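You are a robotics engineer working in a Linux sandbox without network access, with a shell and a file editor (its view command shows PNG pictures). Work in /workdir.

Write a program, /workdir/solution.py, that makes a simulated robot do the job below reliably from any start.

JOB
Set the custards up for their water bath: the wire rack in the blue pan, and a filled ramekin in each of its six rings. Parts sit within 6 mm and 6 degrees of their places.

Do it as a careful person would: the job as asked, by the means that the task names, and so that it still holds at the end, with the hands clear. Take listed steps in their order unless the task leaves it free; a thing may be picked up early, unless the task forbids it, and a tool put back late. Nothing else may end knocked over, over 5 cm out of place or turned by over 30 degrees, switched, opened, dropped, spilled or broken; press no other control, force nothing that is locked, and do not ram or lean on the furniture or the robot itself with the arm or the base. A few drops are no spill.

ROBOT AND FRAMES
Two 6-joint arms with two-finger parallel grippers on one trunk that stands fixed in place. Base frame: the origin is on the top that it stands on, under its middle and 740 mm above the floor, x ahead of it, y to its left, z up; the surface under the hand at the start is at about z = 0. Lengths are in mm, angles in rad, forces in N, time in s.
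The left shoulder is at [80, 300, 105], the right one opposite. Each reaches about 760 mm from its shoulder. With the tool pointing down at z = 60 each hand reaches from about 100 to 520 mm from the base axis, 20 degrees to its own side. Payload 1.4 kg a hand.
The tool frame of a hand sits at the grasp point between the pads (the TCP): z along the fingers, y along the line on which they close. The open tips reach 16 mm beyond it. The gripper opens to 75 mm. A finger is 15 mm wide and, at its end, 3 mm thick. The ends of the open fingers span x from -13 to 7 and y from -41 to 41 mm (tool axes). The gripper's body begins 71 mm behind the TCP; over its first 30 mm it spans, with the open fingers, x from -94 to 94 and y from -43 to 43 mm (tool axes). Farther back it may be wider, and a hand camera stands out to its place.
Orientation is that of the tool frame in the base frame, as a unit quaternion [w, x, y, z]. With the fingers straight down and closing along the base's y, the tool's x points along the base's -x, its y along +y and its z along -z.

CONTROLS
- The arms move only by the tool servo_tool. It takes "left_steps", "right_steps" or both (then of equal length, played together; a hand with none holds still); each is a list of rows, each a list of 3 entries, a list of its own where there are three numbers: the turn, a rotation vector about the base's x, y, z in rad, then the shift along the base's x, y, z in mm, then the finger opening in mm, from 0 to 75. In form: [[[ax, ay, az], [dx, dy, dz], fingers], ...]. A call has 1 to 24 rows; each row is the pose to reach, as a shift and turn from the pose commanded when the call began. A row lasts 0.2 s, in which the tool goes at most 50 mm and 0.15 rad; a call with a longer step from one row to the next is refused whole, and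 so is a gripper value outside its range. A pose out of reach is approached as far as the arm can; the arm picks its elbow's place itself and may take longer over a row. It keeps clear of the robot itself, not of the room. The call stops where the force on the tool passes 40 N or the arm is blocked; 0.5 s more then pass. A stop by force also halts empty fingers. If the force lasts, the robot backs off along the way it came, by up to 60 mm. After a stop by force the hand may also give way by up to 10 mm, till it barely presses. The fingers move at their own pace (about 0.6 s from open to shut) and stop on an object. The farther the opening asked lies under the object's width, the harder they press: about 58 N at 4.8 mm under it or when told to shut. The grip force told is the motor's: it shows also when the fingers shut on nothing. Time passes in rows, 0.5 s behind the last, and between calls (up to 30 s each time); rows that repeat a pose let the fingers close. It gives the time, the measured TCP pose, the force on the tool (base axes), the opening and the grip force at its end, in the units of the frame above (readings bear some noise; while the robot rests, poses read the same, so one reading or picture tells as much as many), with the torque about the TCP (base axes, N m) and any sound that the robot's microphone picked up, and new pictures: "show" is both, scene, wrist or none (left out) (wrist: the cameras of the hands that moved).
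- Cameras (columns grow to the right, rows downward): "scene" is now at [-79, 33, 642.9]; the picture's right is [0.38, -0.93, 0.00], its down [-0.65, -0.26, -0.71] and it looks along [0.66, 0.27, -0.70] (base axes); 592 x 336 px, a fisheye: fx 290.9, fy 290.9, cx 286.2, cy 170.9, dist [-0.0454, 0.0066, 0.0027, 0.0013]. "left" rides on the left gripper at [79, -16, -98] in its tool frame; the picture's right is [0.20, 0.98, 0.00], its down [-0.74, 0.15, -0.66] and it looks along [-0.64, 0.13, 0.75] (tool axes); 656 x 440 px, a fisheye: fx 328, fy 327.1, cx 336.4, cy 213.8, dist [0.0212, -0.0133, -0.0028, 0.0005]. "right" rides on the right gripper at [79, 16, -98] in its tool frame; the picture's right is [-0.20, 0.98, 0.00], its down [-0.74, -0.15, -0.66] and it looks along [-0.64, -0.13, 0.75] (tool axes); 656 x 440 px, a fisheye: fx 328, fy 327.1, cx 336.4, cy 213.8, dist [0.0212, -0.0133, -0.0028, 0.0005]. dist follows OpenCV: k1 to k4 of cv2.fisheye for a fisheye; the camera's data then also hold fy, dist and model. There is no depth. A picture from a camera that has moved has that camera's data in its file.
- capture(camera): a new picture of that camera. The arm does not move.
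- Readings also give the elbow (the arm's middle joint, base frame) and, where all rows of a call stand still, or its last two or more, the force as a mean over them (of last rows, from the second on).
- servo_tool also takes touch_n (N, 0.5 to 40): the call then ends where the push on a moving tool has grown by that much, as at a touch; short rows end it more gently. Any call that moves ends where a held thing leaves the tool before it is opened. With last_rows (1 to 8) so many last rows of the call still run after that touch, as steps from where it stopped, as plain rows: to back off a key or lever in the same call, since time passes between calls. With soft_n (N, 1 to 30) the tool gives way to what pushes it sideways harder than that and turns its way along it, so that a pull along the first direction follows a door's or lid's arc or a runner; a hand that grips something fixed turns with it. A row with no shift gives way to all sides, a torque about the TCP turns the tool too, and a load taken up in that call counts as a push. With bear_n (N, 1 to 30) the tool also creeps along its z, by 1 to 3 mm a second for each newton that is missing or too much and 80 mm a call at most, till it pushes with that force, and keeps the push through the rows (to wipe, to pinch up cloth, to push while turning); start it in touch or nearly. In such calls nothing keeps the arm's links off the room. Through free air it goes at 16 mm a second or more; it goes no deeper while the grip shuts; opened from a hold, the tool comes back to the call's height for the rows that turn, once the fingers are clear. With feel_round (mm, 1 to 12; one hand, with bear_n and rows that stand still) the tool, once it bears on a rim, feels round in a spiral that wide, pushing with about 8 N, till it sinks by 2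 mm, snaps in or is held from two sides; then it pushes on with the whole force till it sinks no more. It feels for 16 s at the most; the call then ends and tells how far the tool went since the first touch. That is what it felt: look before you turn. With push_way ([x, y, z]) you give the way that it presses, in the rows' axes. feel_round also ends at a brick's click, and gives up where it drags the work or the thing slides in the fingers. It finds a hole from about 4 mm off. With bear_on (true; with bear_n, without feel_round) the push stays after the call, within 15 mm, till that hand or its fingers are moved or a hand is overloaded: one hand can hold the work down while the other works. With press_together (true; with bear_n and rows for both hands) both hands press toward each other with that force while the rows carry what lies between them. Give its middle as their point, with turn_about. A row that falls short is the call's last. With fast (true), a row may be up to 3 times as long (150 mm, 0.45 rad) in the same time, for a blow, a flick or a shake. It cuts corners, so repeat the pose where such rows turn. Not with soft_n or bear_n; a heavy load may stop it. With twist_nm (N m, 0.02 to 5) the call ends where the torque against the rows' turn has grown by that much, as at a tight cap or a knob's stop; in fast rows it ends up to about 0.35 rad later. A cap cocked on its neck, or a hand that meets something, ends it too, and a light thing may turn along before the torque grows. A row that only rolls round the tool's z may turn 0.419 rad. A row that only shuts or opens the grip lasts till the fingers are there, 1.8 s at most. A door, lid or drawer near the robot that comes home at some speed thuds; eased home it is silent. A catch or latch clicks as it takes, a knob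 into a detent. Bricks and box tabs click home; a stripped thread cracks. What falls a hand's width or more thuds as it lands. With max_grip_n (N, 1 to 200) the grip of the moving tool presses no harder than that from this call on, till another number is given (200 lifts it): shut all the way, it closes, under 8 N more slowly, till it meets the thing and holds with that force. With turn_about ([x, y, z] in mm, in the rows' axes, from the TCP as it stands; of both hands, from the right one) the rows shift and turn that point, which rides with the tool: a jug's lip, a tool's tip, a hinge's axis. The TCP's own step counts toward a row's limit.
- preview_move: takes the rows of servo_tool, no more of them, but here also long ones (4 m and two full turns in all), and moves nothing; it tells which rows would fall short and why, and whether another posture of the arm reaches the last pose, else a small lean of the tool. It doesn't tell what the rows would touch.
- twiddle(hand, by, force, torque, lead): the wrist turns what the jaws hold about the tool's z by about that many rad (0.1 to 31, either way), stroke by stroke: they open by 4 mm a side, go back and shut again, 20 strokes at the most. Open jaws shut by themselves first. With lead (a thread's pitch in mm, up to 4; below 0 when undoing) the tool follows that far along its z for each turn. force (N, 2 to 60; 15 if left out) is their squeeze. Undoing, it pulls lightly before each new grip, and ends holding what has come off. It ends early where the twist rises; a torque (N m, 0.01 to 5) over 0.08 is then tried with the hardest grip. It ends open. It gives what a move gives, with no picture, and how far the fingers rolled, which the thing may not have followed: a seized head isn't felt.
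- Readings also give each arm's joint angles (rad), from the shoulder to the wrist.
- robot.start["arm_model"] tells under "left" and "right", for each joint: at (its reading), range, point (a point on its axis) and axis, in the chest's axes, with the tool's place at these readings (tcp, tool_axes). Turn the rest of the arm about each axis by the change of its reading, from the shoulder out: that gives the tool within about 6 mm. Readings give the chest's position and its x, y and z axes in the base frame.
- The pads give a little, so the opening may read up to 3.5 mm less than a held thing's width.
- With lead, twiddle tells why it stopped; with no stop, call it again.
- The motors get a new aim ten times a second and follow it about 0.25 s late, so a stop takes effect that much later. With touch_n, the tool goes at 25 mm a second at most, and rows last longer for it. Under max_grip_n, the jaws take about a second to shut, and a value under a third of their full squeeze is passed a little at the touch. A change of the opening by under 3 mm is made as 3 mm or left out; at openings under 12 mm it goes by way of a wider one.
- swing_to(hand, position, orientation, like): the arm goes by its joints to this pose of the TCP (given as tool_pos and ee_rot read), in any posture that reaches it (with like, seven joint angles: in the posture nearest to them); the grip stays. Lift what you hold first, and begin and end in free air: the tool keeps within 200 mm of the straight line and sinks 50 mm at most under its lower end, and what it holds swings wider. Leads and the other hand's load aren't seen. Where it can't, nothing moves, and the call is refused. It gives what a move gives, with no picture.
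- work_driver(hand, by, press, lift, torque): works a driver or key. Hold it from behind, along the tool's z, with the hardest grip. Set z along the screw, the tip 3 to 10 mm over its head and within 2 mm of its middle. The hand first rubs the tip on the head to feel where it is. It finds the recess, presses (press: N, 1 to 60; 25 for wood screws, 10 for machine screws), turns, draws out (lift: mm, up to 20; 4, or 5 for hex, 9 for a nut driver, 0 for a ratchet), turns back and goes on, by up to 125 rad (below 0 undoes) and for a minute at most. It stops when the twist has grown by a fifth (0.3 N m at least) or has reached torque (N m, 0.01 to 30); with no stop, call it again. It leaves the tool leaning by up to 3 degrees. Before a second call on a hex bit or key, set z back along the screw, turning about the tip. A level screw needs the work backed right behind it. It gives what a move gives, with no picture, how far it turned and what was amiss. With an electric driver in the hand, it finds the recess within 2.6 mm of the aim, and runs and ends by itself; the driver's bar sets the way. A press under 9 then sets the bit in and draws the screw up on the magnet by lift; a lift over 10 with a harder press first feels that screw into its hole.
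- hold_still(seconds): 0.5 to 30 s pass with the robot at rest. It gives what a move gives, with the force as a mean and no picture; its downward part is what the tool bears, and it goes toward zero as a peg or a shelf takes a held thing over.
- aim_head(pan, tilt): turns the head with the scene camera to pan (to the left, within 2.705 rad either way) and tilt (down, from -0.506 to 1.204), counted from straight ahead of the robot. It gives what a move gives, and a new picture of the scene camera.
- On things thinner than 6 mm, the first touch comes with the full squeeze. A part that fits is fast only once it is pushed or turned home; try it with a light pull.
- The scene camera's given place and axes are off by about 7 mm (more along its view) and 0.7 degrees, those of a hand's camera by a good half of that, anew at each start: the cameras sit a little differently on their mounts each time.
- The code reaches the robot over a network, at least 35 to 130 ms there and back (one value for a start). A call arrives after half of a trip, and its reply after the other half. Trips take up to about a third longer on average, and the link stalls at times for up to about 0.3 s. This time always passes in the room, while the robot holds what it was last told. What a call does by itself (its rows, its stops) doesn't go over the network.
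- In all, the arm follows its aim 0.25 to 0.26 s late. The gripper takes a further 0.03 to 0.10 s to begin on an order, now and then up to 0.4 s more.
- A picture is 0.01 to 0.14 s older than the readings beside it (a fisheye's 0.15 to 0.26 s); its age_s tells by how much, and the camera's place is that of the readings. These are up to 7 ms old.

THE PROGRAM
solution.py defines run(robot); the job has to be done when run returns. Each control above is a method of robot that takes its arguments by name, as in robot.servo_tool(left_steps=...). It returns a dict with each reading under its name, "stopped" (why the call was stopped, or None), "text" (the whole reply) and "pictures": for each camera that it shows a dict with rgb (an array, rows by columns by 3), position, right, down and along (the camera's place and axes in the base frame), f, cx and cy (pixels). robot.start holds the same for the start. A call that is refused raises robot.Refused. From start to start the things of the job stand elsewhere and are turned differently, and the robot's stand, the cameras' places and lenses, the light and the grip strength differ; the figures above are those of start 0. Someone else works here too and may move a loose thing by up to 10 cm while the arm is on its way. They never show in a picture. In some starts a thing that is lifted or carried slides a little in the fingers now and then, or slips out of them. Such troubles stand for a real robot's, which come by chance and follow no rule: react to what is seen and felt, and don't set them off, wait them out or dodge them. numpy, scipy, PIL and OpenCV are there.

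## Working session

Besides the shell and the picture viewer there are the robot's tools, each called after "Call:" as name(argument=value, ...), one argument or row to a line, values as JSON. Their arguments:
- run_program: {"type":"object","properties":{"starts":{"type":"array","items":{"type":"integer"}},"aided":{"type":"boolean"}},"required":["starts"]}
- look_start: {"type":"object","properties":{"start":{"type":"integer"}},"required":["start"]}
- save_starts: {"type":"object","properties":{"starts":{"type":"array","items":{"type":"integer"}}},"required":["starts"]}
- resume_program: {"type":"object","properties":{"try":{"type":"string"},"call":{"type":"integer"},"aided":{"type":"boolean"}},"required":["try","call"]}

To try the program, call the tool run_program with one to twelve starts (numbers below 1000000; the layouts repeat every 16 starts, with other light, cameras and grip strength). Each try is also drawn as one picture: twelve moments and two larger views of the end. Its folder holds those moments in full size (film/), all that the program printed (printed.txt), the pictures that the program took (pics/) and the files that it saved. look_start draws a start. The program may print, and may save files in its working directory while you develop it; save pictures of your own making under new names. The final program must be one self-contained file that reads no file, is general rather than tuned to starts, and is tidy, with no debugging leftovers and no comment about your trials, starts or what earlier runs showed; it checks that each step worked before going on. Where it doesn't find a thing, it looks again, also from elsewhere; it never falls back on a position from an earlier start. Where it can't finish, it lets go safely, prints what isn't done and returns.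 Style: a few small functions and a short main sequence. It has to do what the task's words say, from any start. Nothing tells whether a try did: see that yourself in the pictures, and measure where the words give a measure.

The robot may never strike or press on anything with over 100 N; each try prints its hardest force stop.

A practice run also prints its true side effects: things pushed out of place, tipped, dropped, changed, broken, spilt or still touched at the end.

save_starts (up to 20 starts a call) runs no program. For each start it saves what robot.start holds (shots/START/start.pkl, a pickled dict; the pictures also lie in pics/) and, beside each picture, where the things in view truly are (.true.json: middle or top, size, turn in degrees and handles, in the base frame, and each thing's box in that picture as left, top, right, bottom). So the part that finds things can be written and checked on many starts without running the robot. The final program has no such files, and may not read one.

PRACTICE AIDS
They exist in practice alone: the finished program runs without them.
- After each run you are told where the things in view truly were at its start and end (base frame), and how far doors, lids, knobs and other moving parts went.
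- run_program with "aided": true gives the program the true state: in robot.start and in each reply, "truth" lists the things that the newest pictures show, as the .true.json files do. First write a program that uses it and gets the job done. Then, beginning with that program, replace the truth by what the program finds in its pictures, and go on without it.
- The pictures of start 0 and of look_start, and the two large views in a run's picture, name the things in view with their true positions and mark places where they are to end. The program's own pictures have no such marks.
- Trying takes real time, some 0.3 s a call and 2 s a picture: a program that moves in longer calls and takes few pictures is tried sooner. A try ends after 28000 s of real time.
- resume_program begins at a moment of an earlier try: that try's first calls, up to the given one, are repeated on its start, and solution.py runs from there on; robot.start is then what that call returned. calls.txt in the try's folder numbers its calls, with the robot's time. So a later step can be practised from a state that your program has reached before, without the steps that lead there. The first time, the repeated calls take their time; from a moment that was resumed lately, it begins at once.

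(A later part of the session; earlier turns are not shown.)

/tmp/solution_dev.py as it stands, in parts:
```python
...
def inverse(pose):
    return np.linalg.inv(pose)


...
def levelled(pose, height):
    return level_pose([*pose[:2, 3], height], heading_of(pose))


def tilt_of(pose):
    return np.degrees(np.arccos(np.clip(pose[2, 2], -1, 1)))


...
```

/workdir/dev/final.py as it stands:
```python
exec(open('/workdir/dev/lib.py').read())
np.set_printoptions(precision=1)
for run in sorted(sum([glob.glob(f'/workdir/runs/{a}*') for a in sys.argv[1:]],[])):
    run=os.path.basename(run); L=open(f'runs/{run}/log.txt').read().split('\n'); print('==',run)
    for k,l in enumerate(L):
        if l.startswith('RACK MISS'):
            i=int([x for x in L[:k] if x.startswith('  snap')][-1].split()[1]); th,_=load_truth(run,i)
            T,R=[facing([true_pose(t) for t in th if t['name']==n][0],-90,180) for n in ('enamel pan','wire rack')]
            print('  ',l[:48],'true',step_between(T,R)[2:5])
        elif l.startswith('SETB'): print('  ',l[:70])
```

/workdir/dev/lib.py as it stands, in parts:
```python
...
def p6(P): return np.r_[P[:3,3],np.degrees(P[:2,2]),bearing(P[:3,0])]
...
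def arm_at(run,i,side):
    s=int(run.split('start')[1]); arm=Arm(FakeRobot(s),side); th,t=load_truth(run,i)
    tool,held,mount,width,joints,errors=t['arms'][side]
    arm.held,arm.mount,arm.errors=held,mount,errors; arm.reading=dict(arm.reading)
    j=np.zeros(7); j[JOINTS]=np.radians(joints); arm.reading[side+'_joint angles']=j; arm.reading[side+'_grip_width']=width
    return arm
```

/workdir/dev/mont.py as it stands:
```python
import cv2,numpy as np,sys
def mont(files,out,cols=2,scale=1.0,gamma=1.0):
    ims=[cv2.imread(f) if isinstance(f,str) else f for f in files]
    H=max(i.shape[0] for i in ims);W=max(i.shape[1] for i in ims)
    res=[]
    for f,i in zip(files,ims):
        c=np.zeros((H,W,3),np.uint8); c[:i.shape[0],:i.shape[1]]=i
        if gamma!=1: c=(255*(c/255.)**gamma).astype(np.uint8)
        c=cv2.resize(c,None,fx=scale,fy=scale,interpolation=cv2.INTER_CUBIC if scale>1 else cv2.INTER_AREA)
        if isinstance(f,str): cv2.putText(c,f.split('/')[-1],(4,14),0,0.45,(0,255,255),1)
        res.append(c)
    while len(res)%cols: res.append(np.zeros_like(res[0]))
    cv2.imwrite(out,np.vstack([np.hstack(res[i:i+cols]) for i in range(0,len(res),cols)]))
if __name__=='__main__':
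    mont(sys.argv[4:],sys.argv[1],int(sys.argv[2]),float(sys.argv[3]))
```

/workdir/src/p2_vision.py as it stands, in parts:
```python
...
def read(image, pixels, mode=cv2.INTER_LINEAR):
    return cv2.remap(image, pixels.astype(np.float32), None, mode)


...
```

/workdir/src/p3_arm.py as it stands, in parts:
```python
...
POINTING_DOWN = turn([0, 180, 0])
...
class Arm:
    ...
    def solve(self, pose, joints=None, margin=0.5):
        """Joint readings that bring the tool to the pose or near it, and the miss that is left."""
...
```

Call:
run_program(
  starts=[36,40,41,44,45,46,47],
  aided=true,
)

```text
start 36: the program ran to its end; ended at 947 s after 630 calls; force stops 0; side effects: none; picture: runs/030_start36/film.png
truly, at the start (base frame, mm): enamel pan middle [389.0, 224.0, 25.0], turned -90.0 degrees; wire rack middle [344.0, 558.0, 47.0], turned 5.0 degrees; filled ramekin middle [181.0, -256.0, 24.0], turned 100.0 degrees; filled ramekin middle [385.0, -153.0, 34.0], turned -1.0 degrees; filled ramekin middle [539.0, -187.0, 30.0], turned 67.0 degrees; filled ramekin middle [126.0, 8.0, 24.0], turned 7.0 degrees; filled ramekin middle [337.0, -42.0, 34.0], turned 4.0 degrees; filled ramekin middle [494.0, -64.0, 34.0], turned 174.0 degrees; ramekin board middle [339.0, -102.0, 5.0], turned -88.0 degrees; bath leaflet middle [627.0, 212.0, 133.0], turned -91.0 degrees
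truly, at the end (base frame, mm): enamel pan middle [389.0, 224.0, 25.0], turned -90.0 degrees; wire rack middle [389.0, 227.0, 51.0], turned -90.0 degrees; filled ramekin middle [335.0, 335.0, 37.0], turned -177.0 degrees; filled ramekin middle [445.0, 118.0, 37.0], turned 73.0 degrees; filled ramekin middle [336.0, 119.0, 37.0], turned 169.0 degrees; filled ramekin middle [443.0, 335.0, 37.0], turned 165.0 degrees; filled ramekin middle [444.0, 228.0, 37.0], turned 24.0 degrees; filled ramekin middle [337.0, 227.0, 37.0], turned -59.0 degrees; ramekin board middle [339.0, -102.0, 5.0], turned -88.0 degrees
Setback: the rack does not sit in the middle of the pan
Setback: stopped in row 7 (left hand): the held thing left the tool; the commanded pose is now the measured one
The rack and all six ramekins are set.

start 40: the program ran to its end; ended at 842 s after 564 calls; force stops 0; side effects: none; picture: runs/030_start40/film.png
truly, at the start (base frame, mm): enamel pan middle [372.0, 227.0, 25.0], turned -89.0 degrees; wire rack middle [383.0, 575.0, 47.0], turned -1.0 degrees; filled ramekin middle [155.0, -192.0, 31.0], turned -168.0 degrees; filled ramekin middle [408.0, -235.0, 31.0], turned 175.0 degrees; filled ramekin middle [534.0, -227.0, 29.0], turned -128.0 degrees; filled ramekin middle [219.0, -52.0, 34.0], turned -21.0 degrees; filled ramekin middle [338.0, -52.0, 34.0], turned 2.0 degrees; filled ramekin middle [544.0, -68.0, 24.0], turned -13.0 degrees; bath leaflet middle [609.0, 232.0, 133.0], turned -88.0 degrees; ramekin board middle [338.0, -111.0, 5.0], turned -90.0 degrees
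truly, at the end (base frame, mm): enamel pan middle [372.0, 227.0, 25.0], turned -89.0 degrees; wire rack middle [371.0, 226.0, 51.0], turned -89.0 degrees; filled ramekin middle [426.0, 118.0, 37.0], turned -159.0 degrees; filled ramekin middle [317.0, 224.0, 37.0], turned -80.0 degrees; filled ramekin middle [320.0, 118.0, 37.0], turned -11.0 degrees; filled ramekin middle [424.0, 334.0, 37.0], turned 52.0 degrees; filled ramekin middle [426.0, 227.0, 37.0], turned 73.0 degrees; filled ramekin middle [315.0, 333.0, 37.0], turned 174.0 degrees; ramekin board middle [338.0, -111.0, 5.0], turned -90.0 degrees; bath leaflet middle [609.0, 232.0, 133.0], turned -88.0 degrees
The rack and all six ramekins are set.

start 41: the program ran to its end; ended at 911 s after 611 calls; force stops 0; side effects: none; picture: runs/030_start41/film.png
truly, at the start (base frame, mm): enamel pan middle [386.0, 235.0, 25.0], turned -86.0 degrees; wire rack middle [414.0, 566.0, 47.0], turned 0.0 degrees; filled ramekin middle [154.0, -203.0, 31.0], turned -103.0 degrees; filled ramekin middle [292.0, -192.0, 34.0], turned -127.0 degrees; filled ramekin middle [480.0, -151.0, 34.0], turned -6.0 degrees; filled ramekin middle [129.0, 4.0, 29.0], turned -28.0 degrees; filled ramekin middle [329.0, -27.0, 34.0], turned 4.0 degrees; filled ramekin middle [447.0, -22.0, 34.0], turned 27.0 degrees; bath leaflet middle [623.0, 230.0, 133.0], turned -90.0 degrees; ramekin board middle [331.0, -86.0, 5.0], turned -88.0 degrees
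truly, at the end (base frame, mm): enamel pan middle [386.0, 235.0, 25.0], turned -86.0 degrees; wire rack middle [386.0, 234.0, 51.0], turned -86.0 degrees; filled ramekin middle [450.0, 130.0, 37.0], turned -73.0 degrees; filled ramekin middle [335.0, 230.0, 37.0], turned -21.0 degrees; filled ramekin middle [341.0, 122.0, 37.0], turned 102.0 degrees; filled ramekin middle [434.0, 346.0, 37.0], turned 146.0 degrees; filled ramekin middle [442.0, 238.0, 37.0], turned 48.0 degrees; filled ramekin middle [326.0, 338.0, 37.0], turned -174.0 degrees; ramekin board middle [331.0, -86.0, 5.0], turned -88.0 degrees
Setback: the hand is held up
The rack and all six ramekins are set.

start 44: the program ran to its end; ended at 872 s after 580 calls; force stops 0; side effects: none; picture: runs/030_start44/film.png
truly, at the start (base frame, mm): enamel pan middle [374.0, 209.0, 25.0], turned -90.0 degrees; wire rack middle [362.0, 578.0, 47.0], turned -1.0 degrees; filled ramekin middle [192.0, -230.0, 30.0], turned -34.0 degrees; filled ramekin middle [364.0, -245.0, 24.0], turned -92.0 degrees; filled ramekin middle [474.0, -187.0, 34.0], turned -178.0 degrees; filled ramekin middle [232.0, -34.0, 34.0], turned -21.0 degrees; filled ramekin middle [351.0, -34.0, 34.0], turned 2.0 degrees; filled ramekin middle [469.0, -33.0, 34.0], turned 25.0 degrees; bath leaflet middle [623.0, 230.0, 133.0], turned -90.0 degrees; ramekin board middle [351.0, -93.0, 5.0], turned -90.0 degrees
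truly, at the end (base frame, mm): enamel pan middle [374.0, 209.0, 25.0], turned -90.0 degrees; wire rack middle [372.0, 210.0, 51.0], turned -90.0 degrees; filled ramekin middle [320.0, 317.0, 37.0], turned 118.0 degrees; filled ramekin middle [317.0, 211.0, 37.0], turned 27.0 degrees; filled ramekin middle [318.0, 102.0, 37.0], turned -88.0 degrees; filled ramekin middle [426.0, 318.0, 37.0], turned 46.0 degrees; filled ramekin middle [425.0, 209.0, 37.0], turned 69.0 degrees; filled ramekin middle [426.0, 101.0, 37.0], turned 154.0 degrees; ramekin board middle [351.0, -93.0, 5.0], turned -90.0 degrees
Setback: the ramekin has been moved
The rack and all six ramekins are set.

start 45: the program ran to its end; ended at 1055 s after 668 calls; force stops 0; side effects: none; picture: runs/030_start45/film.png
truly, at the start (base frame, mm): enamel pan middle [368.0, 230.0, 25.0], turned -90.0 degrees; wire rack middle [371.0, 572.0, 47.0], turned -2.0 degrees; filled ramekin middle [155.0, -164.0, 24.0], turned 94.0 degrees; filled ramekin middle [388.0, -151.0, 34.0], turned -70.0 degrees; filled ramekin middle [519.0, -218.0, 32.0], turned -81.0 degrees; filled ramekin middle [259.0, -16.0, 34.0], turned 34.0 degrees; filled ramekin middle [394.0, -32.0, 34.0], turned -1.0 degrees; filled ramekin middle [513.0, -38.0, 34.0], turned 22.0 degrees; bath leaflet middle [599.0, 234.0, 133.0], turned -91.0 degrees; ramekin board middle [391.0, -92.0, 5.0], turned -93.0 degrees
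truly, at the end (base frame, mm): enamel pan middle [368.0, 230.0, 25.0], turned -90.0 degrees; wire rack middle [364.0, 230.0, 51.0], turned -90.0 degrees; filled ramekin middle [418.0, 230.0, 37.0], turned 114.0 degrees; filled ramekin middle [310.0, 338.0, 37.0], turned 104.0 degrees; filled ramekin middle [310.0, 121.0, 37.0], turned 32.0 degrees; filled ramekin middle [418.0, 338.0, 37.0], turned 100.0 degrees; filled ramekin middle [420.0, 122.0, 37.0], turned 141.0 degrees; filled ramekin middle [310.0, 229.0, 37.0], turned 135.0 degrees; ramekin board middle [391.0, -92.0, 5.0], turned -93.0 degrees; bath leaflet middle [599.0, 234.0, 133.0], turned -91.0 degrees
Setback: stopped in row 7 (left hand): the held thing left the tool; the commanded pose is now the measured one
Setback: stopped in row 9 (left hand): the held thing left the tool; the commanded pose is now the measured one
Setback: stopped in row 8 (left hand): the held thing left the tool; the commanded pose is now the measured one
The rack and all six ramekins are set.

start 46: the program ran to its end; ended at 916 s after 613 calls; force stops 0; side effects: none; picture: runs/030_start46/film.png
truly, at the start (base frame, mm): enamel pan middle [376.0, 243.0, 25.0], turned -89.0 degrees; wire rack middle [346.0, 551.0, 47.0], turned 5.0 degrees; filled ramekin middle [302.0, -207.0, 34.0], turned 145.0 degrees; filled ramekin middle [433.0, -197.0, 34.0], turned 9.0 degrees; filled ramekin middle [589.0, -175.0, 30.0], turned -179.0 degrees; filled ramekin middle [206.0, -15.0, 30.0], turned 62.0 degrees; filled ramekin middle [397.0, -46.0, 34.0], turned 4.0 degrees; filled ramekin middle [599.0, -66.0, 24.0], turned -10.0 degrees; ramekin board middle [398.0, -105.0, 5.0], turned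 -88.0 degrees; bath leaflet middle [631.0, 242.0, 133.0], turned -91.0 degrees
truly, at the end (base frame, mm): enamel pan middle [376.0, 243.0, 25.0], turned -89.0 degrees; wire rack middle [377.0, 243.0, 51.0], turned -88.0 degrees; filled ramekin middle [436.0, 135.0, 37.0], turned -130.0 degrees; filled ramekin middle [320.0, 350.0, 37.0], turned -175.0 degrees; filled ramekin middle [325.0, 134.0, 37.0], turned -65.0 degrees; filled ramekin middle [428.0, 352.0, 37.0], turned 153.0 degrees; filled ramekin middle [431.0, 244.0, 37.0], turned 117.0 degrees; filled ramekin middle [324.0, 243.0, 37.0], turned 139.0 degrees; ramekin board middle [398.0, -105.0, 5.0], turned -88.0 degrees
Setback: the ramekin has been moved
The rack and all six ramekins are set.

start 47: the program ran to its end; ended at 902 s after 586 calls; force stops 0; side effects: none; picture: runs/030_start47/film.png
truly, at the start (base frame, mm): enamel pan middle [377.0, 248.0, 25.0], turned -92.0 degrees; wire rack middle [370.0, 565.0, 47.0], turned 2.0 degrees; filled ramekin middle [228.0, -181.0, 34.0], turned -84.0 degrees; filled ramekin middle [383.0, -180.0, 34.0], turned -66.0 degrees; filled ramekin middle [530.0, -181.0, 31.0], turned -84.0 degrees; filled ramekin middle [123.0, -24.0, 24.0], turned 88.0 degrees; filled ramekin middle [333.0, -49.0, 34.0], turned 8.0 degrees; filled ramekin middle [451.0, -36.0, 34.0], turned 31.0 degrees; ramekin board middle [340.0, -108.0, 5.0], turned -84.0 degrees; bath leaflet middle [627.0, 219.0, 133.0], turned -89.0 degrees
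truly, at the end (base frame, mm): enamel pan middle [377.0, 248.0, 25.0], turned -92.0 degrees; wire rack middle [375.0, 245.0, 51.0], turned -92.0 degrees; filled ramekin middle [427.0, 136.0, 37.0], turned -14.0 degrees; filled ramekin middle [320.0, 245.0, 37.0], turned 18.0 degrees; filled ramekin middle [317.0, 139.0, 37.0], turned 1.0 degrees; filled ramekin middle [434.0, 350.0, 37.0], turned -97.0 degrees; filled ramekin middle [429.0, 243.0, 37.0], turned 66.0 degrees; filled ramekin middle [325.0, 354.0, 37.0], turned -141.0 degrees; ramekin board middle [340.0, -108.0, 5.0], turned -84.0 degrees
Setback: the rack does not sit in the middle of the pan
Setback: the ramekin has been moved
The rack and all six ramekins are set.
```

```bash
cd /workdir; grep -h "pinch" runs/030_start46/log.txt runs/022_start14/log.txt | sort -k3 -n | tail -4; grep -B14 -A12 "SETBACK.*held up" runs/030_start41/log.txt | cut -c1-250; python3 dev/final.py 029 030 | grep MISS | cut -c1-80
```

```text
   pinch -1 32 51.18 -30.01
   pinch -1 32 51.33 -30.01
   pinch 1 32 33.88 14.99
   pinch 1 32 37.62 15.0
    . l t 394.2 n 12 at [367.3 164.3 158.2] miss [-0.2  0.6  0.1 -3.5 -0.3 -0.2] F [-2.3, 0.1, -3.3] w 4.6  
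  snap 77 ramekin
ramekin 0.98 98 [366.9 164.7 158.6   0.6  -0.  -23.3] d [ 0.2  0.1 -0.  -0.4  0.4  0.3]
  snap 78 rack
rack 0.93 162 [388.2 232.7   2.9   0.4   0.4 -84.3] d [-0.1  0.2  0.3 -0.8  1.9 -1. ]
    . l t 397.8 n 8 at [477.3 127.8 151. ] miss [-1.  -4.   0.8 23.3 -2.7 -3.8] F [-10.3, 2.3, -12.4] w 4.6  
    . l t 399.1 n 4 at [477.2 125.  156.5] miss [-1.1 -3.6 -0.2 16.3 -5.   3.2] F [1.7, -0.9, -4.6] w 4.6  
    . l t 400.1 n 4 at [468.  126.1 157. ] miss [-0.8 -2.  -0.2  7.4 -3.1  0.8] F [4.6, -1.7, -2.4] w 4.6  ['left hand out of reach, approached as far as the arm can: row 2 (row 2: joint 4 at its end (1 is at the shoulder); short by 5.0 mm and 0.035 
    . l t 401.5 n 4 at [452.9 130.3 154.1] miss [ 0.   0.2 -0.  -4.5  0.7 -3.7] F [7.3, -2.2, -0.9] w 4.6  
  snap 79 ramekin
ramekin 0.96 97 [453.  130.3 153.9  -0.9   0.2 -38.3] d [ 0.1 -0.   0.   0.1 -0.  -0.2]
  snap 80 rack
rack 0.97 66 [387.2 229.3   3.7   0.7   1.1 -84.9] d [-0.7  0.2 -0.7 -1.  -3.4  0.8]
    . l t 406.5 n 7 at [394.7 143.9 117.8] miss [  3.7  12.   -0.1 -56.1  16.    1.2] F [3.3, -0.3, -1.7] w 4.6  
SETBACK 406.5 the hand is held up
    . l t 408.7 n 8 at [456.9 127.9 153.9] miss [-0.4 -0.8 -0.2  3.8 -2.5  0.5] F [-12.3, 2.2, -9.8] w 4.6  
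    . l t 410.1 n 4 at [468.2 126.1 156.8] miss [ 0.2 -0.3  0.1  0.1 -0.1  0.2] F [-12.6, 3.5, -10.2] w 4.6  
    . l t 412.4 n 9 at [358.2 167.2 159.8] miss [ 0.5  2.2 -0.4 -8.2  2.4 -0.2] F [3.3, -1.8, -0.9] w 4.6  
    . l t 416.0 n 15 at [192.8  74.3 158.9] miss [-0.3  0.2  0.4  2.6  1.2  0.7] F [2.9, -1.9, -0.7] w 4.6  
    . l t 417.8 n 6 at [155.4  80.6 131.2] miss [-0.3 -0.   0.4 -0.7  0.5  3.2] F [1.2, -0.6, -1.0] w 4.6  
    . l t 419.1 n 4 at [152.1  82.2 120.4] miss [ 0.1 -0.4 -0.  -0.5 -0.6 -0.4] F [0.6, -1.3, -1.1] w 4.6  
    . l t 420.5 n 4 at [153.2  82.6 110.4] miss [-0.1 -0.1 -0.1  0.9 -0.   0.1] F [-1.4, 0.5, -1.4] w 4.6  
    . l t 421.9 n 4 at [152.2  84.  100.7] miss [ 0.  -0.  -0.1 -0.   1.3  0.3] F [-0.7, 0.0, -2.1] w 4.6  
    . l t 423.2 n 4 at [152.5  81.4  91.4] miss [-0.3 -0.2 -0.2  0.2 -1.3  0.8] F [2.0, -2.3, 0.4] w 4.6  
    . l t 424.6 n 4 at [151.5  82.8  80.9] miss [ 0.2  0.2 -0.1 -0.8 -0.  -0.7] F [3.2, -0.6, -1.5] w 4.6  
    . l t 426.0 n 4 at [152.2  82.4  71.2] miss [ 0.2  0.1 -0.  -0.1 -0.3  0.2] F [2.8, -2.8, -0.7] w 4.6  
    . l t 427.4 n 4 at [152.   83.4  61.3] miss [-0.  -0.   0.1 -0.3  0.8  0.1] F [0.6, -1.7, -1.6] w 4.6  
   RACK MISS 1.0 [-0.  -0.   0.2  0.6 -1.2  3.2] 0. true [ 0.  1. -1.]
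   RACK MISS 0.96 [-0.  -0.  -0.3 -0.8 -0.8  3.2] 0 true [-1. -2. -1.]
   RACK MISS 0.93 [-0.  -0.  -0.2 -0.  -0.7  3.3] 0 true [-1. -1.  0.]
   RACK MISS 0.98 [-0.  -0.   0.1  1.2 -0.2  3.2] 0 true [-0.  0.  0.]
   RACK MISS 0.93 [-0.   0.   0.5  2.9 -2.3  3.4] 0 true [ 0.  2. -2.]
   RACK MISS 0.94 [-0.   0.   0.4  3.  -2.2  3.3] 0 true [ 0.  2. -2.]
   RACK MISS 0.95 [-0.   0.   0.2  2.7  1.5  3.3] 0 true [0. 1. 2.]
   RACK MISS 0.99 [ 0.   0.  -0.  -2.2 -1.   3.3] 1 true [-0. -3. -1.]
   RACK MISS 0.98 [ 0.  -0.  -0.4 -2.9  0.3  3.2] 1 true [ 0. -3.  0.]
   RACK MISS 0.9 [ 0.  -0.   0.2 -1.   0.1  3.4] 0. true [ 0. -2.  0.]
   RACK MISS 1.0 [-0.   0.  -0.1 -0.2 -1.1  3.3] 0. true [-0. -1. -1.]
   RACK MISS 0.99 [-0.   0.  -0.1  0.6 -2.5  3.2] 0 true [ 1.  0. -2.]
   RACK MISS 0.99 [-0.   0.   0.3 -1.1  0.5  3.3] 1 true [ 0. -2.  0.]
   RACK MISS 1.0 [ 0.  -0.  -0.3 -0.8 -0.1  3.2] 1. true [ 0. -2. -1.]
   RACK MISS 0.95 [-0.  -0.   0.3  4.9 -2.3  3.3] 0 true [ 0.  4. -2.]
   RACK MISS 0.97 [-0.   0.   0.3  4.9 -2.3  3.3] 0 true [ 0.  4. -2.]
   RACK MISS 0.98 [-0.   0.   0.7  1.7  3.2  3.3] 0 true [0. 0. 3.]
   RACK MISS 1.0 [-0.   0.   0.3 -0.4 -1.3  3.2] 0. true [-0. -1. -1.]
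   RACK MISS 0.99 [-0.  -0.  -0.4  0.9 -0.7  3.2] 0 true [-0.  0. -1.]
   RACK MISS 0.94 [ 0.  -0.   0.6 -0.8  1.   3.4] 0 true [ 0. -2.  1.]
   RACK MISS 1.0 [-0.  -0.   0.  -3.8 -0.2  3.2] 0. true [ 0. -4.  0.]
   RACK MISS 1.0 [-0.  -0.   0.5  1.5  0.6  3.2] 0. true [1. 1. 0.]
   RACK MISS 0.99 [-0.  -0.   0.8 -1.3 -3.1  3.2] 0 true [-0. -2. -3.]
   RACK MISS 1.0 [ 0.  -0.   0.8 -1.3 -3.   3.2] 0. true [-0. -2. -3.]
```

```bash
cd /workdir; cat > /tmp/a.py <<'E'
exec(open('/workdir/dev/lib.py').read())
run='030_start41'
for i in (77,79):
    arm=arm_at(run,i,'left'); print(i,arm.joints,p6(arm.load),tilt_of(arm.held@POINTING_DOWN),arm.errors)
for z in (151,154,158): print(arm.solve(levelled(arm.load,z)@inverse(arm.held),arm.joints))
E
OMP_NUM_THREADS=1 python3 /tmp/a.py; grep "pinch\|FILL" runs/030_start41/log.txt | sed -n 1,12p; for f in runs/02[3489]*/log.txt runs/030*/log.txt; do python3 - $f <<'E'
import sys,re
for l in open(sys.argv[1]):
    if 'miss [' not in l: continue
    m=[float(x) for x in re.findall(r'-?\d+\.?\d*',l.split('miss [')[1].split(']')[0])]
    if (m[3]**2+m[4]**2)**.5>10 and 'stopped' not in l: print(sys.argv[1][5:-8],l[5:150].rstrip())
E
done
```

```text
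77 [12.78  7.91 85.71 69.33 77.98 -9.28] [367.24 164.65 158.21   0.55   0.16 -23.33] 14.901959703904266 [ 0.01  0.39  0.82  5.59  1.36  0.64 26.46 -3.6   0.51]
79 [ 15.58  35.12  48.47  80.21  75.97 -21.49] [452.83 130.64 154.1   -0.9    0.36 -38.26] 15.085900270247002 [ 0.01  0.39  0.82  5.59  1.36  0.64 26.46 -3.6   0.51]
(array([ 15.63,  36.21,  47.46,  81.1 ,  76.08, -21.46]), np.float64(0.006948751703677957))
(array([ 15.63,  36.6 ,  46.1 ,  82.07,  76.08, -21.46]), np.float64(0.014081237609204935))
(array([ 15.63,  37.18,  44.15,  83.44,  76.08, -21.46]), np.float64(0.0018145681922966325))
FILL 0 [132.7  15.   52.4  -3.2   1.1   0. ]
   pinch -1 12 23.25 -89.91
FILL 1 [342.7 -16.1  54.5   1.8   0.2   0. ]
   pinch -1 12 12.0 -0.0
   pinch -1 12 17.62 45.45
FILL 2 [155.   84.8  50.7   0.1  -0.5  76.1]
   pinch -1 12 19.5 -0.0
   pinch 1 12 13.88 -0.0
FILL 2 [153.9  96.1  52.4   1.8   0.6  -0. ]
   pinch -1 12 24.7 0.0
   pinch 1 12 13.88 0.0
   pinch -1 12 17.62 -45.08
023_start9  l t 16.0 n 7 at [383.7 582.6 150.1] miss [ 1.7 -3.  -0.8 13.6 10.8  0.1] F [7.6, 5.8, 3.0] w 75.0
024_start17  r t 813.4 n 11 at [ 558.  -282.7   96. ] miss [-0.2 -7.2  0.3 30.8 -2.4  1.8] F [7.8, 0.3, 0.2] w 27.9
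024_start17  r t 816.7 n 8 at [ 499.5 -281.1   62. ] miss [  0.3   6.2  -0.3 -24.3  -0.4  -2.9] F [5.9, 0.7, 0.7] w 28.1
024_start18  l t 132.7 n 24 at [307.9 432.9 110.3] miss [ -4.7  -0.8   0.6  -1.  -22.4  13.8] F [0.6, -5.0, 7.5] w 45.7
024_start18  l t 137.0 n 5 at [309.9 451.1 126.9] miss [  3.9   1.7  -0.7   1.   20.6 -15.6] F [-0.1, 0.0, -0.7] w 45.7
024_start18  l t 170.4 n 46 at [330.3 506.2  79.4] miss [-13.6  -5.1  -2.4  20.6 -70.3  17.4] F [4.4, -18.2, 6.8] w 45.0
024_start18  l t 174.9 n 6 at [310.6 571.8 129.7] miss [ 13.3   4.6   1.7 -19.8  66.2 -19.3] F [-1.4, -2.5, -1.6] w 45.7
024_start18  r t 877.5 n 14 at [ 557.6 -132.   106.3] miss [ 2.6 -9.2  0.5 36.7 11.4  9.6] F [7.3, 4.2, -0.8] w 28.3
024_start18  r t 881.2 n 9 at [ 488.7 -152.6   65.3] miss [ -2.    6.7  -0.4 -28.8  -8.8  -3. ] F [-9.2, -2.4, -1.0] w 28.3
024_start18  r t 885.3 n 10 at [ 496.8 -160.4   59.9] miss [  1.1   3.6   1.1 -16.9   5.6   6.9] F [0.6, 1.1, 4.4] w 28.3
024_start18  r t 891.6 n 7 at [ 522.1 -174.1  129.1] miss [ -2.6  -1.1  -1.5  11.1  -9.8 -20.7] F [-10.7, -3.1, -5.8] w 28.3
024_start19  l t 520.0 n 7 at [411.7 111.5 111.5] miss [  1.9   3.2  -0.3 -13.6   5.8   2.6] F [3.5, -0.4, -0.9] w 4.2
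024_start25  l t 15.7 n 7 at [382.2 579.1 148.6] miss [ 1.3 -2.6 -0.8 11.8  6.1 -1.4] F [3.2, 3.0, 1.2] w 75.0
029_start40  r t 429.1 n 6 at [131.7  33.4  73.1] miss [ 1.8 -0.5  0.3  3.8 10.2 -8.2] F [-0.3, -0.5, -0.9] w 21.6
029_start41  l t 663.9 n 26 at [ 58.2  77.  144.9] miss [ -1.7  -3.7 -36.2   6.2  62.7 -12.2] F [1.6, 2.0, -3.4] w 4.1
030_start41  l t 397.8 n 8 at [477.3 127.8 151. ] miss [-1.  -4.   0.8 23.3 -2.7 -3.8] F [-10.3, 2.3, -12.4] w 4.6
030_start41  l t 399.1 n 4 at [477.2 125.  156.5] miss [-1.1 -3.6 -0.2 16.3 -5.   3.2] F [1.7, -0.9, -4.6] w 4.6
030_start41  l t 406.5 n 7 at [394.7 143.9 117.8] miss [  3.7  12.   -0.1 -56.1  16.    1.2] F [3.3, -0.3, -1.7] w 4.6
```

```bash
cd /workdir; ls; ls dev; wc -l src/*; cat src/p3_arm.py
```

```text
dev
pics
runs
shots
solution.py
src
start0
tab.py
base.py
bias.py
build.py
cam.py
cover.py
cover2.py
cupm.py
drift.py
e1.py
e2.py
e3.py
e4.py
ed.py
final.py
fing.pkl
fingerfit.py
kin.py
lib.py
margins.py
mont.py
obs.pkl
onlyrack.py
plan2.py
probe_body.py
rackfit.py
rackposes.pkl
rackposes2.pkl
ramfit.py
reach3.py
resume.py
score.py
show.py
t1.py
t10.py
t11.py
t12.py
t13.py
t14.py
t15.py
t16.py
t17.py
t18.py
t19.py
t2.py
t20.py
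t21.py
t22.py
t23.py
t24.py
t25.py
t26.py
t27.py
t28.py
t29.py
t3.py
t30.py
t31.py
t32.py
t33.py
t34.py
t35.py
t36.py
t37.py
t38.py
t39.py
t4.py
t40.py
t41.py
t42.py
t43.py
t44.py
t45.py
t46.py
t47.py
t48.py
t49.py
t5.py
t50.py
t6.py
t7.py
t8.py
t9.py
tail.py
v.py
  126 src/p1_geom.py
  386 src/p2_vision.py
  184 src/p3_arm.py
  505 src/p4_task.py
 1201 total


# ---------------------------------------------------------------- the arms

JOINTS = [0, 1, 3, 4, 5, 6]
POINTING_DOWN = turn([0, 180, 0])
TRAVEL_Z = 150.0
MM_PER_DEGREE = np.array([3, 3, 3, 1, 1, 1])

# A thing seen in the tool frame, the true height of its origin if known, and whether
# it is the thing of the sighting before.
Sighting = namedtuple("Sighting", "joints pose height again")


class Arm:
    """One arm, its camera, and a running estimate of how far its joints' readings are off."""

    def __init__(self, robot, side):
        self.robot, self.side, self.reading = robot, side, robot.start
        model, chest = robot.start["arm_model"][side], robot.start["chest position"]
        self.rest, self.limits = (np.degrees(model[key])[JOINTS] for key in ("at", "range"))
        self.axes = unit(np.array(model["axis"])[JOINTS])
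        self.points = np.array(model["point"])[JOINTS] + chest
        self.rest_tool = frame(np.add(model["tcp"], chest), model["tool_axes"])
        self.base = shift(self.points[0] * [1, 1, 0])
        self.errors = np.zeros(9)
        self.sightings = []
        self.opening = min(self.width, 75.0)
        self.cruise = TRAVEL_Z   # height at which the empty hand travels
        self.held = np.eye(4)    # pose of what the hand holds, in the tool frame
        self.trail = []          # poses that it was taken to since it was grasped
        self.mount = self.measure_mount(robot.start["pictures"][side])

    @property
    def joints(self):
        return np.degrees(self.reading[self.side + "_joint angles"])[JOINTS]

    @property
    def width(self):
        return self.reading[self.side + "_grip_width"]

    @property
    def holds(self):
        return self.opening == 0 and self.width > 1.5

    @property
    def tool(self):
        return self.true_tool(self.joints, self.errors)

    @property
    def load(self):
        """The pose of what the hand holds; of the tool, if it holds nothing."""
        return self.tool @ self.held

    def bearing_to(self, pose):
        return bearing(pose[:3, 3] - self.base[:3, 3])

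    def chain(self, joints):
        """The tool's pose at these joint angles, and how it changes with each of them."""
        pose, points, axes = np.eye(4), [], []
        for point, axis, angle in zip(self.points, self.axes, joints - self.rest):
            points.append(apply(pose, point))
            axes.append(pose[:3, :3] @ axis)
            link = turn(axis * angle)
            link[:3, 3] = point - link[:3, :3] @ point
            pose = pose @ link
        pose = pose @ self.rest_tool
        return pose, np.hstack([axes, np.radians(np.cross(axes, pose[:3, 3] - points))]).T

    def true_tool(self, joints, errors):
        return shift(errors[6:]) @ self.chain(joints + errors[:6])[0]

    def solve(self, pose, joints=None, margin=0.5):
        """Joint readings that bring the tool to the pose or near it, and the miss that is left."""
        if joints is None:
            joints = self.rest + np.eye(6)[0] * self.axes[0, 2] * self.bearing_to(pose)
        low, high = self.limits[:, 0] + margin, self.limits[:, 1] - margin
        for _ in range(25):
            reached, slope = self.chain(joints + self.errors[:6])
            miss = step_between(shift(self.errors[6:]) @ reached, pose) * MM_PER_DEGREE
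            if np.linalg.norm(miss) < 0.05:
                break
            slope, damping = slope * MM_PER_DEGREE[:, None], 0.01 + 0.02 * np.linalg.norm(miss)
            for _ in range(2):
                step = np.linalg.solve(slope.T @ slope + damping * np.eye(6), slope.T @ miss)
                slope[:, np.where(step < 0, joints <= low, joints >= high)] = 0
            joints = np.clip(joints + step * min(1, 30 / (np.abs(step).max() + 1e-9)), low, high)
        return joints, np.linalg.norm(miss)

    def reaches(self, pose):
        """Whether the arm takes the pose with ease; the straighter its elbow, the less its wrist bends."""
        joints, miss = self.solve(pose, margin=3.0)
        return miss < 0.5 and joints[3] < 65 + 0.42 * joints[2]

    def measure_mount(self, picture):
        """The camera's pose in the tool frame, from where its picture shows the fingers."""
        view = View(picture)
        guesses = [shift(along * view.pose[:3, 2]) @ self.tool for along in (-12, -4, 4, 12)]
        fingers = best_fit(view, lambda eye: finger_outline(self.width), guesses, (0.3, 0.3, 15, 15), 4)
        return inverse(fingers.pose if fingers.match > 0.5 else self.tool) @ view.pose

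    def look(self):
        """A picture from the hand, taken once the arm has come to rest."""
        before = self.tool  # dev
        self.reading = self.robot.hold_still(seconds=0.5)
        if np.abs(step_between(before, self.tool)).max() > 0.5: note("CREPT", step_between(before, self.tool))  # dev
        view = View(self.robot.capture(camera=self.side)["pictures"][self.side], self.tool @ self.mount)
        hide_fingers(view, self.tool, self.width)
        return view

    def learn(self, pose, height, again):
        """Refine the joints' errors from a level thing just seen; gives its corrected pose."""
        seen = inverse(self.tool) @ pose
        self.sightings.append(Sighting(self.joints, seen, height, again))

        def misfit(errors):
            poses = [self.true_tool(s.joints, errors) @ s.pose for s in self.sightings]
            terms = [errors[:6] / [1.5, 1.5, 1.5, 3, 3, 3],
                     (self.true_tool(self.rest, errors) - self.rest_tool)[:3, 3] / 5]
            for s, now, before in zip(self.sightings, poses, poses[:1] + poses):
                terms.append(np.arcsinh(np.r_[np.degrees(now[:2, 2]) / 0.6, (now[2, 3] - s.height) / 2]))
                if s.again:
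                    terms.append(np.arcsinh(step_between(before, now)[2:5] / [0.6, 2.5, 2.5]))
            return np.concatenate(terms)

        self.errors = least_squares(misfit, self.errors, max_nfev=30).x
        note("learn", self.side, self.errors, p6(self.tool @ seen))  # dev
        return self.tool @ seen

    def send(self, steps):
        rows = [[np.radians(step[:3]).tolist(), step[3:].tolist(), self.opening] for step in steps]
        self.reading = self.robot.servo_tool(**{self.side + "_steps": rows})
        if self.reading["stopped"]:
            raise Trouble(self.reading["stopped"])

    def play(self, path):
        """Drive through these joint readings, a row each; if the hand stays far behind, stop pressing."""
        poses = [self.chain(joints)[0] for joints in [self.joints, *path]]
        for first in range(0, len(path), 24):
            self.send([step_between(poses[first], pose) for pose in poses[first + 1:first + 25]])
        lag = step_between(poses[-1], self.chain(self.joints)[0])
        if np.linalg.norm(lag[3:]) > 24:
            self.send([lag * share for share in eased(np.linalg.norm(lag * MM_PER_DEGREE) / 15)])
            raise Trouble("the hand is held up")

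    def move(self, pose, pace=25.0):
        """Take the load straight to the pose, by at most pace mm a row."""
        start = self.load
        self.trail.append(start)
        step = step_between(start, pose)
        length = max(np.linalg.norm(step[3:]), np.linalg.norm(step[:3]) * 6)
        path = [self.joints]
        for share in eased(length / pace):
            path.append(self.solve(nudged(start, step * share) @ inverse(self.held), path[-1])[0])
        self.play(path[1:])

    def settle(self, pose, pace=15.0, within=2.0):
        """Move to the pose, then take up what the soft joints leave over; gives the step that is still missing."""
        self.move(pose, pace)
        for _ in range(3):
            miss = step_between(self.load, pose)
            if np.linalg.norm(miss * [2, 2, 2, 1, 1, 1]) < within:
                break
            self.move(nudged(self.load, 0.7 * miss))
        return step_between(self.load, pose)

    def swing(self, pose):
        """Take the empty hand to the pose by turning the joints evenly."""
        start, end = self.joints, self.solve(pose)[0]
        probe = [self.chain(joints)[0] for joints in np.linspace(start, end, 9)]
        steps = np.array([step_between(a, b) for a, b in zip(probe, probe[1:])])
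        rows = 8 * max(np.linalg.norm(steps[:, :3], axis=1).max() / 7.5, np.linalg.norm(steps[:, 3:], axis=1).max() / 44)
        self.play([start + (end - start) * share for share in eased(rows)])

    def set_fingers(self, opening):
        self.opening, self.held, self.trail = opening, np.eye(4), []
        self.play([self.joints] * 4)


def eased(rows):
    """Shares of a way, a row each, that start and end gently and never step over 1 / rows."""
    count = int(np.ceil(rows)) + 2
    steps = np.minimum(np.minimum(np.arange(count), np.arange(count)[::-1]) + 1, 3.0)
    return np.r_[np.cumsum(steps) / steps.sum(), 1.0]
```

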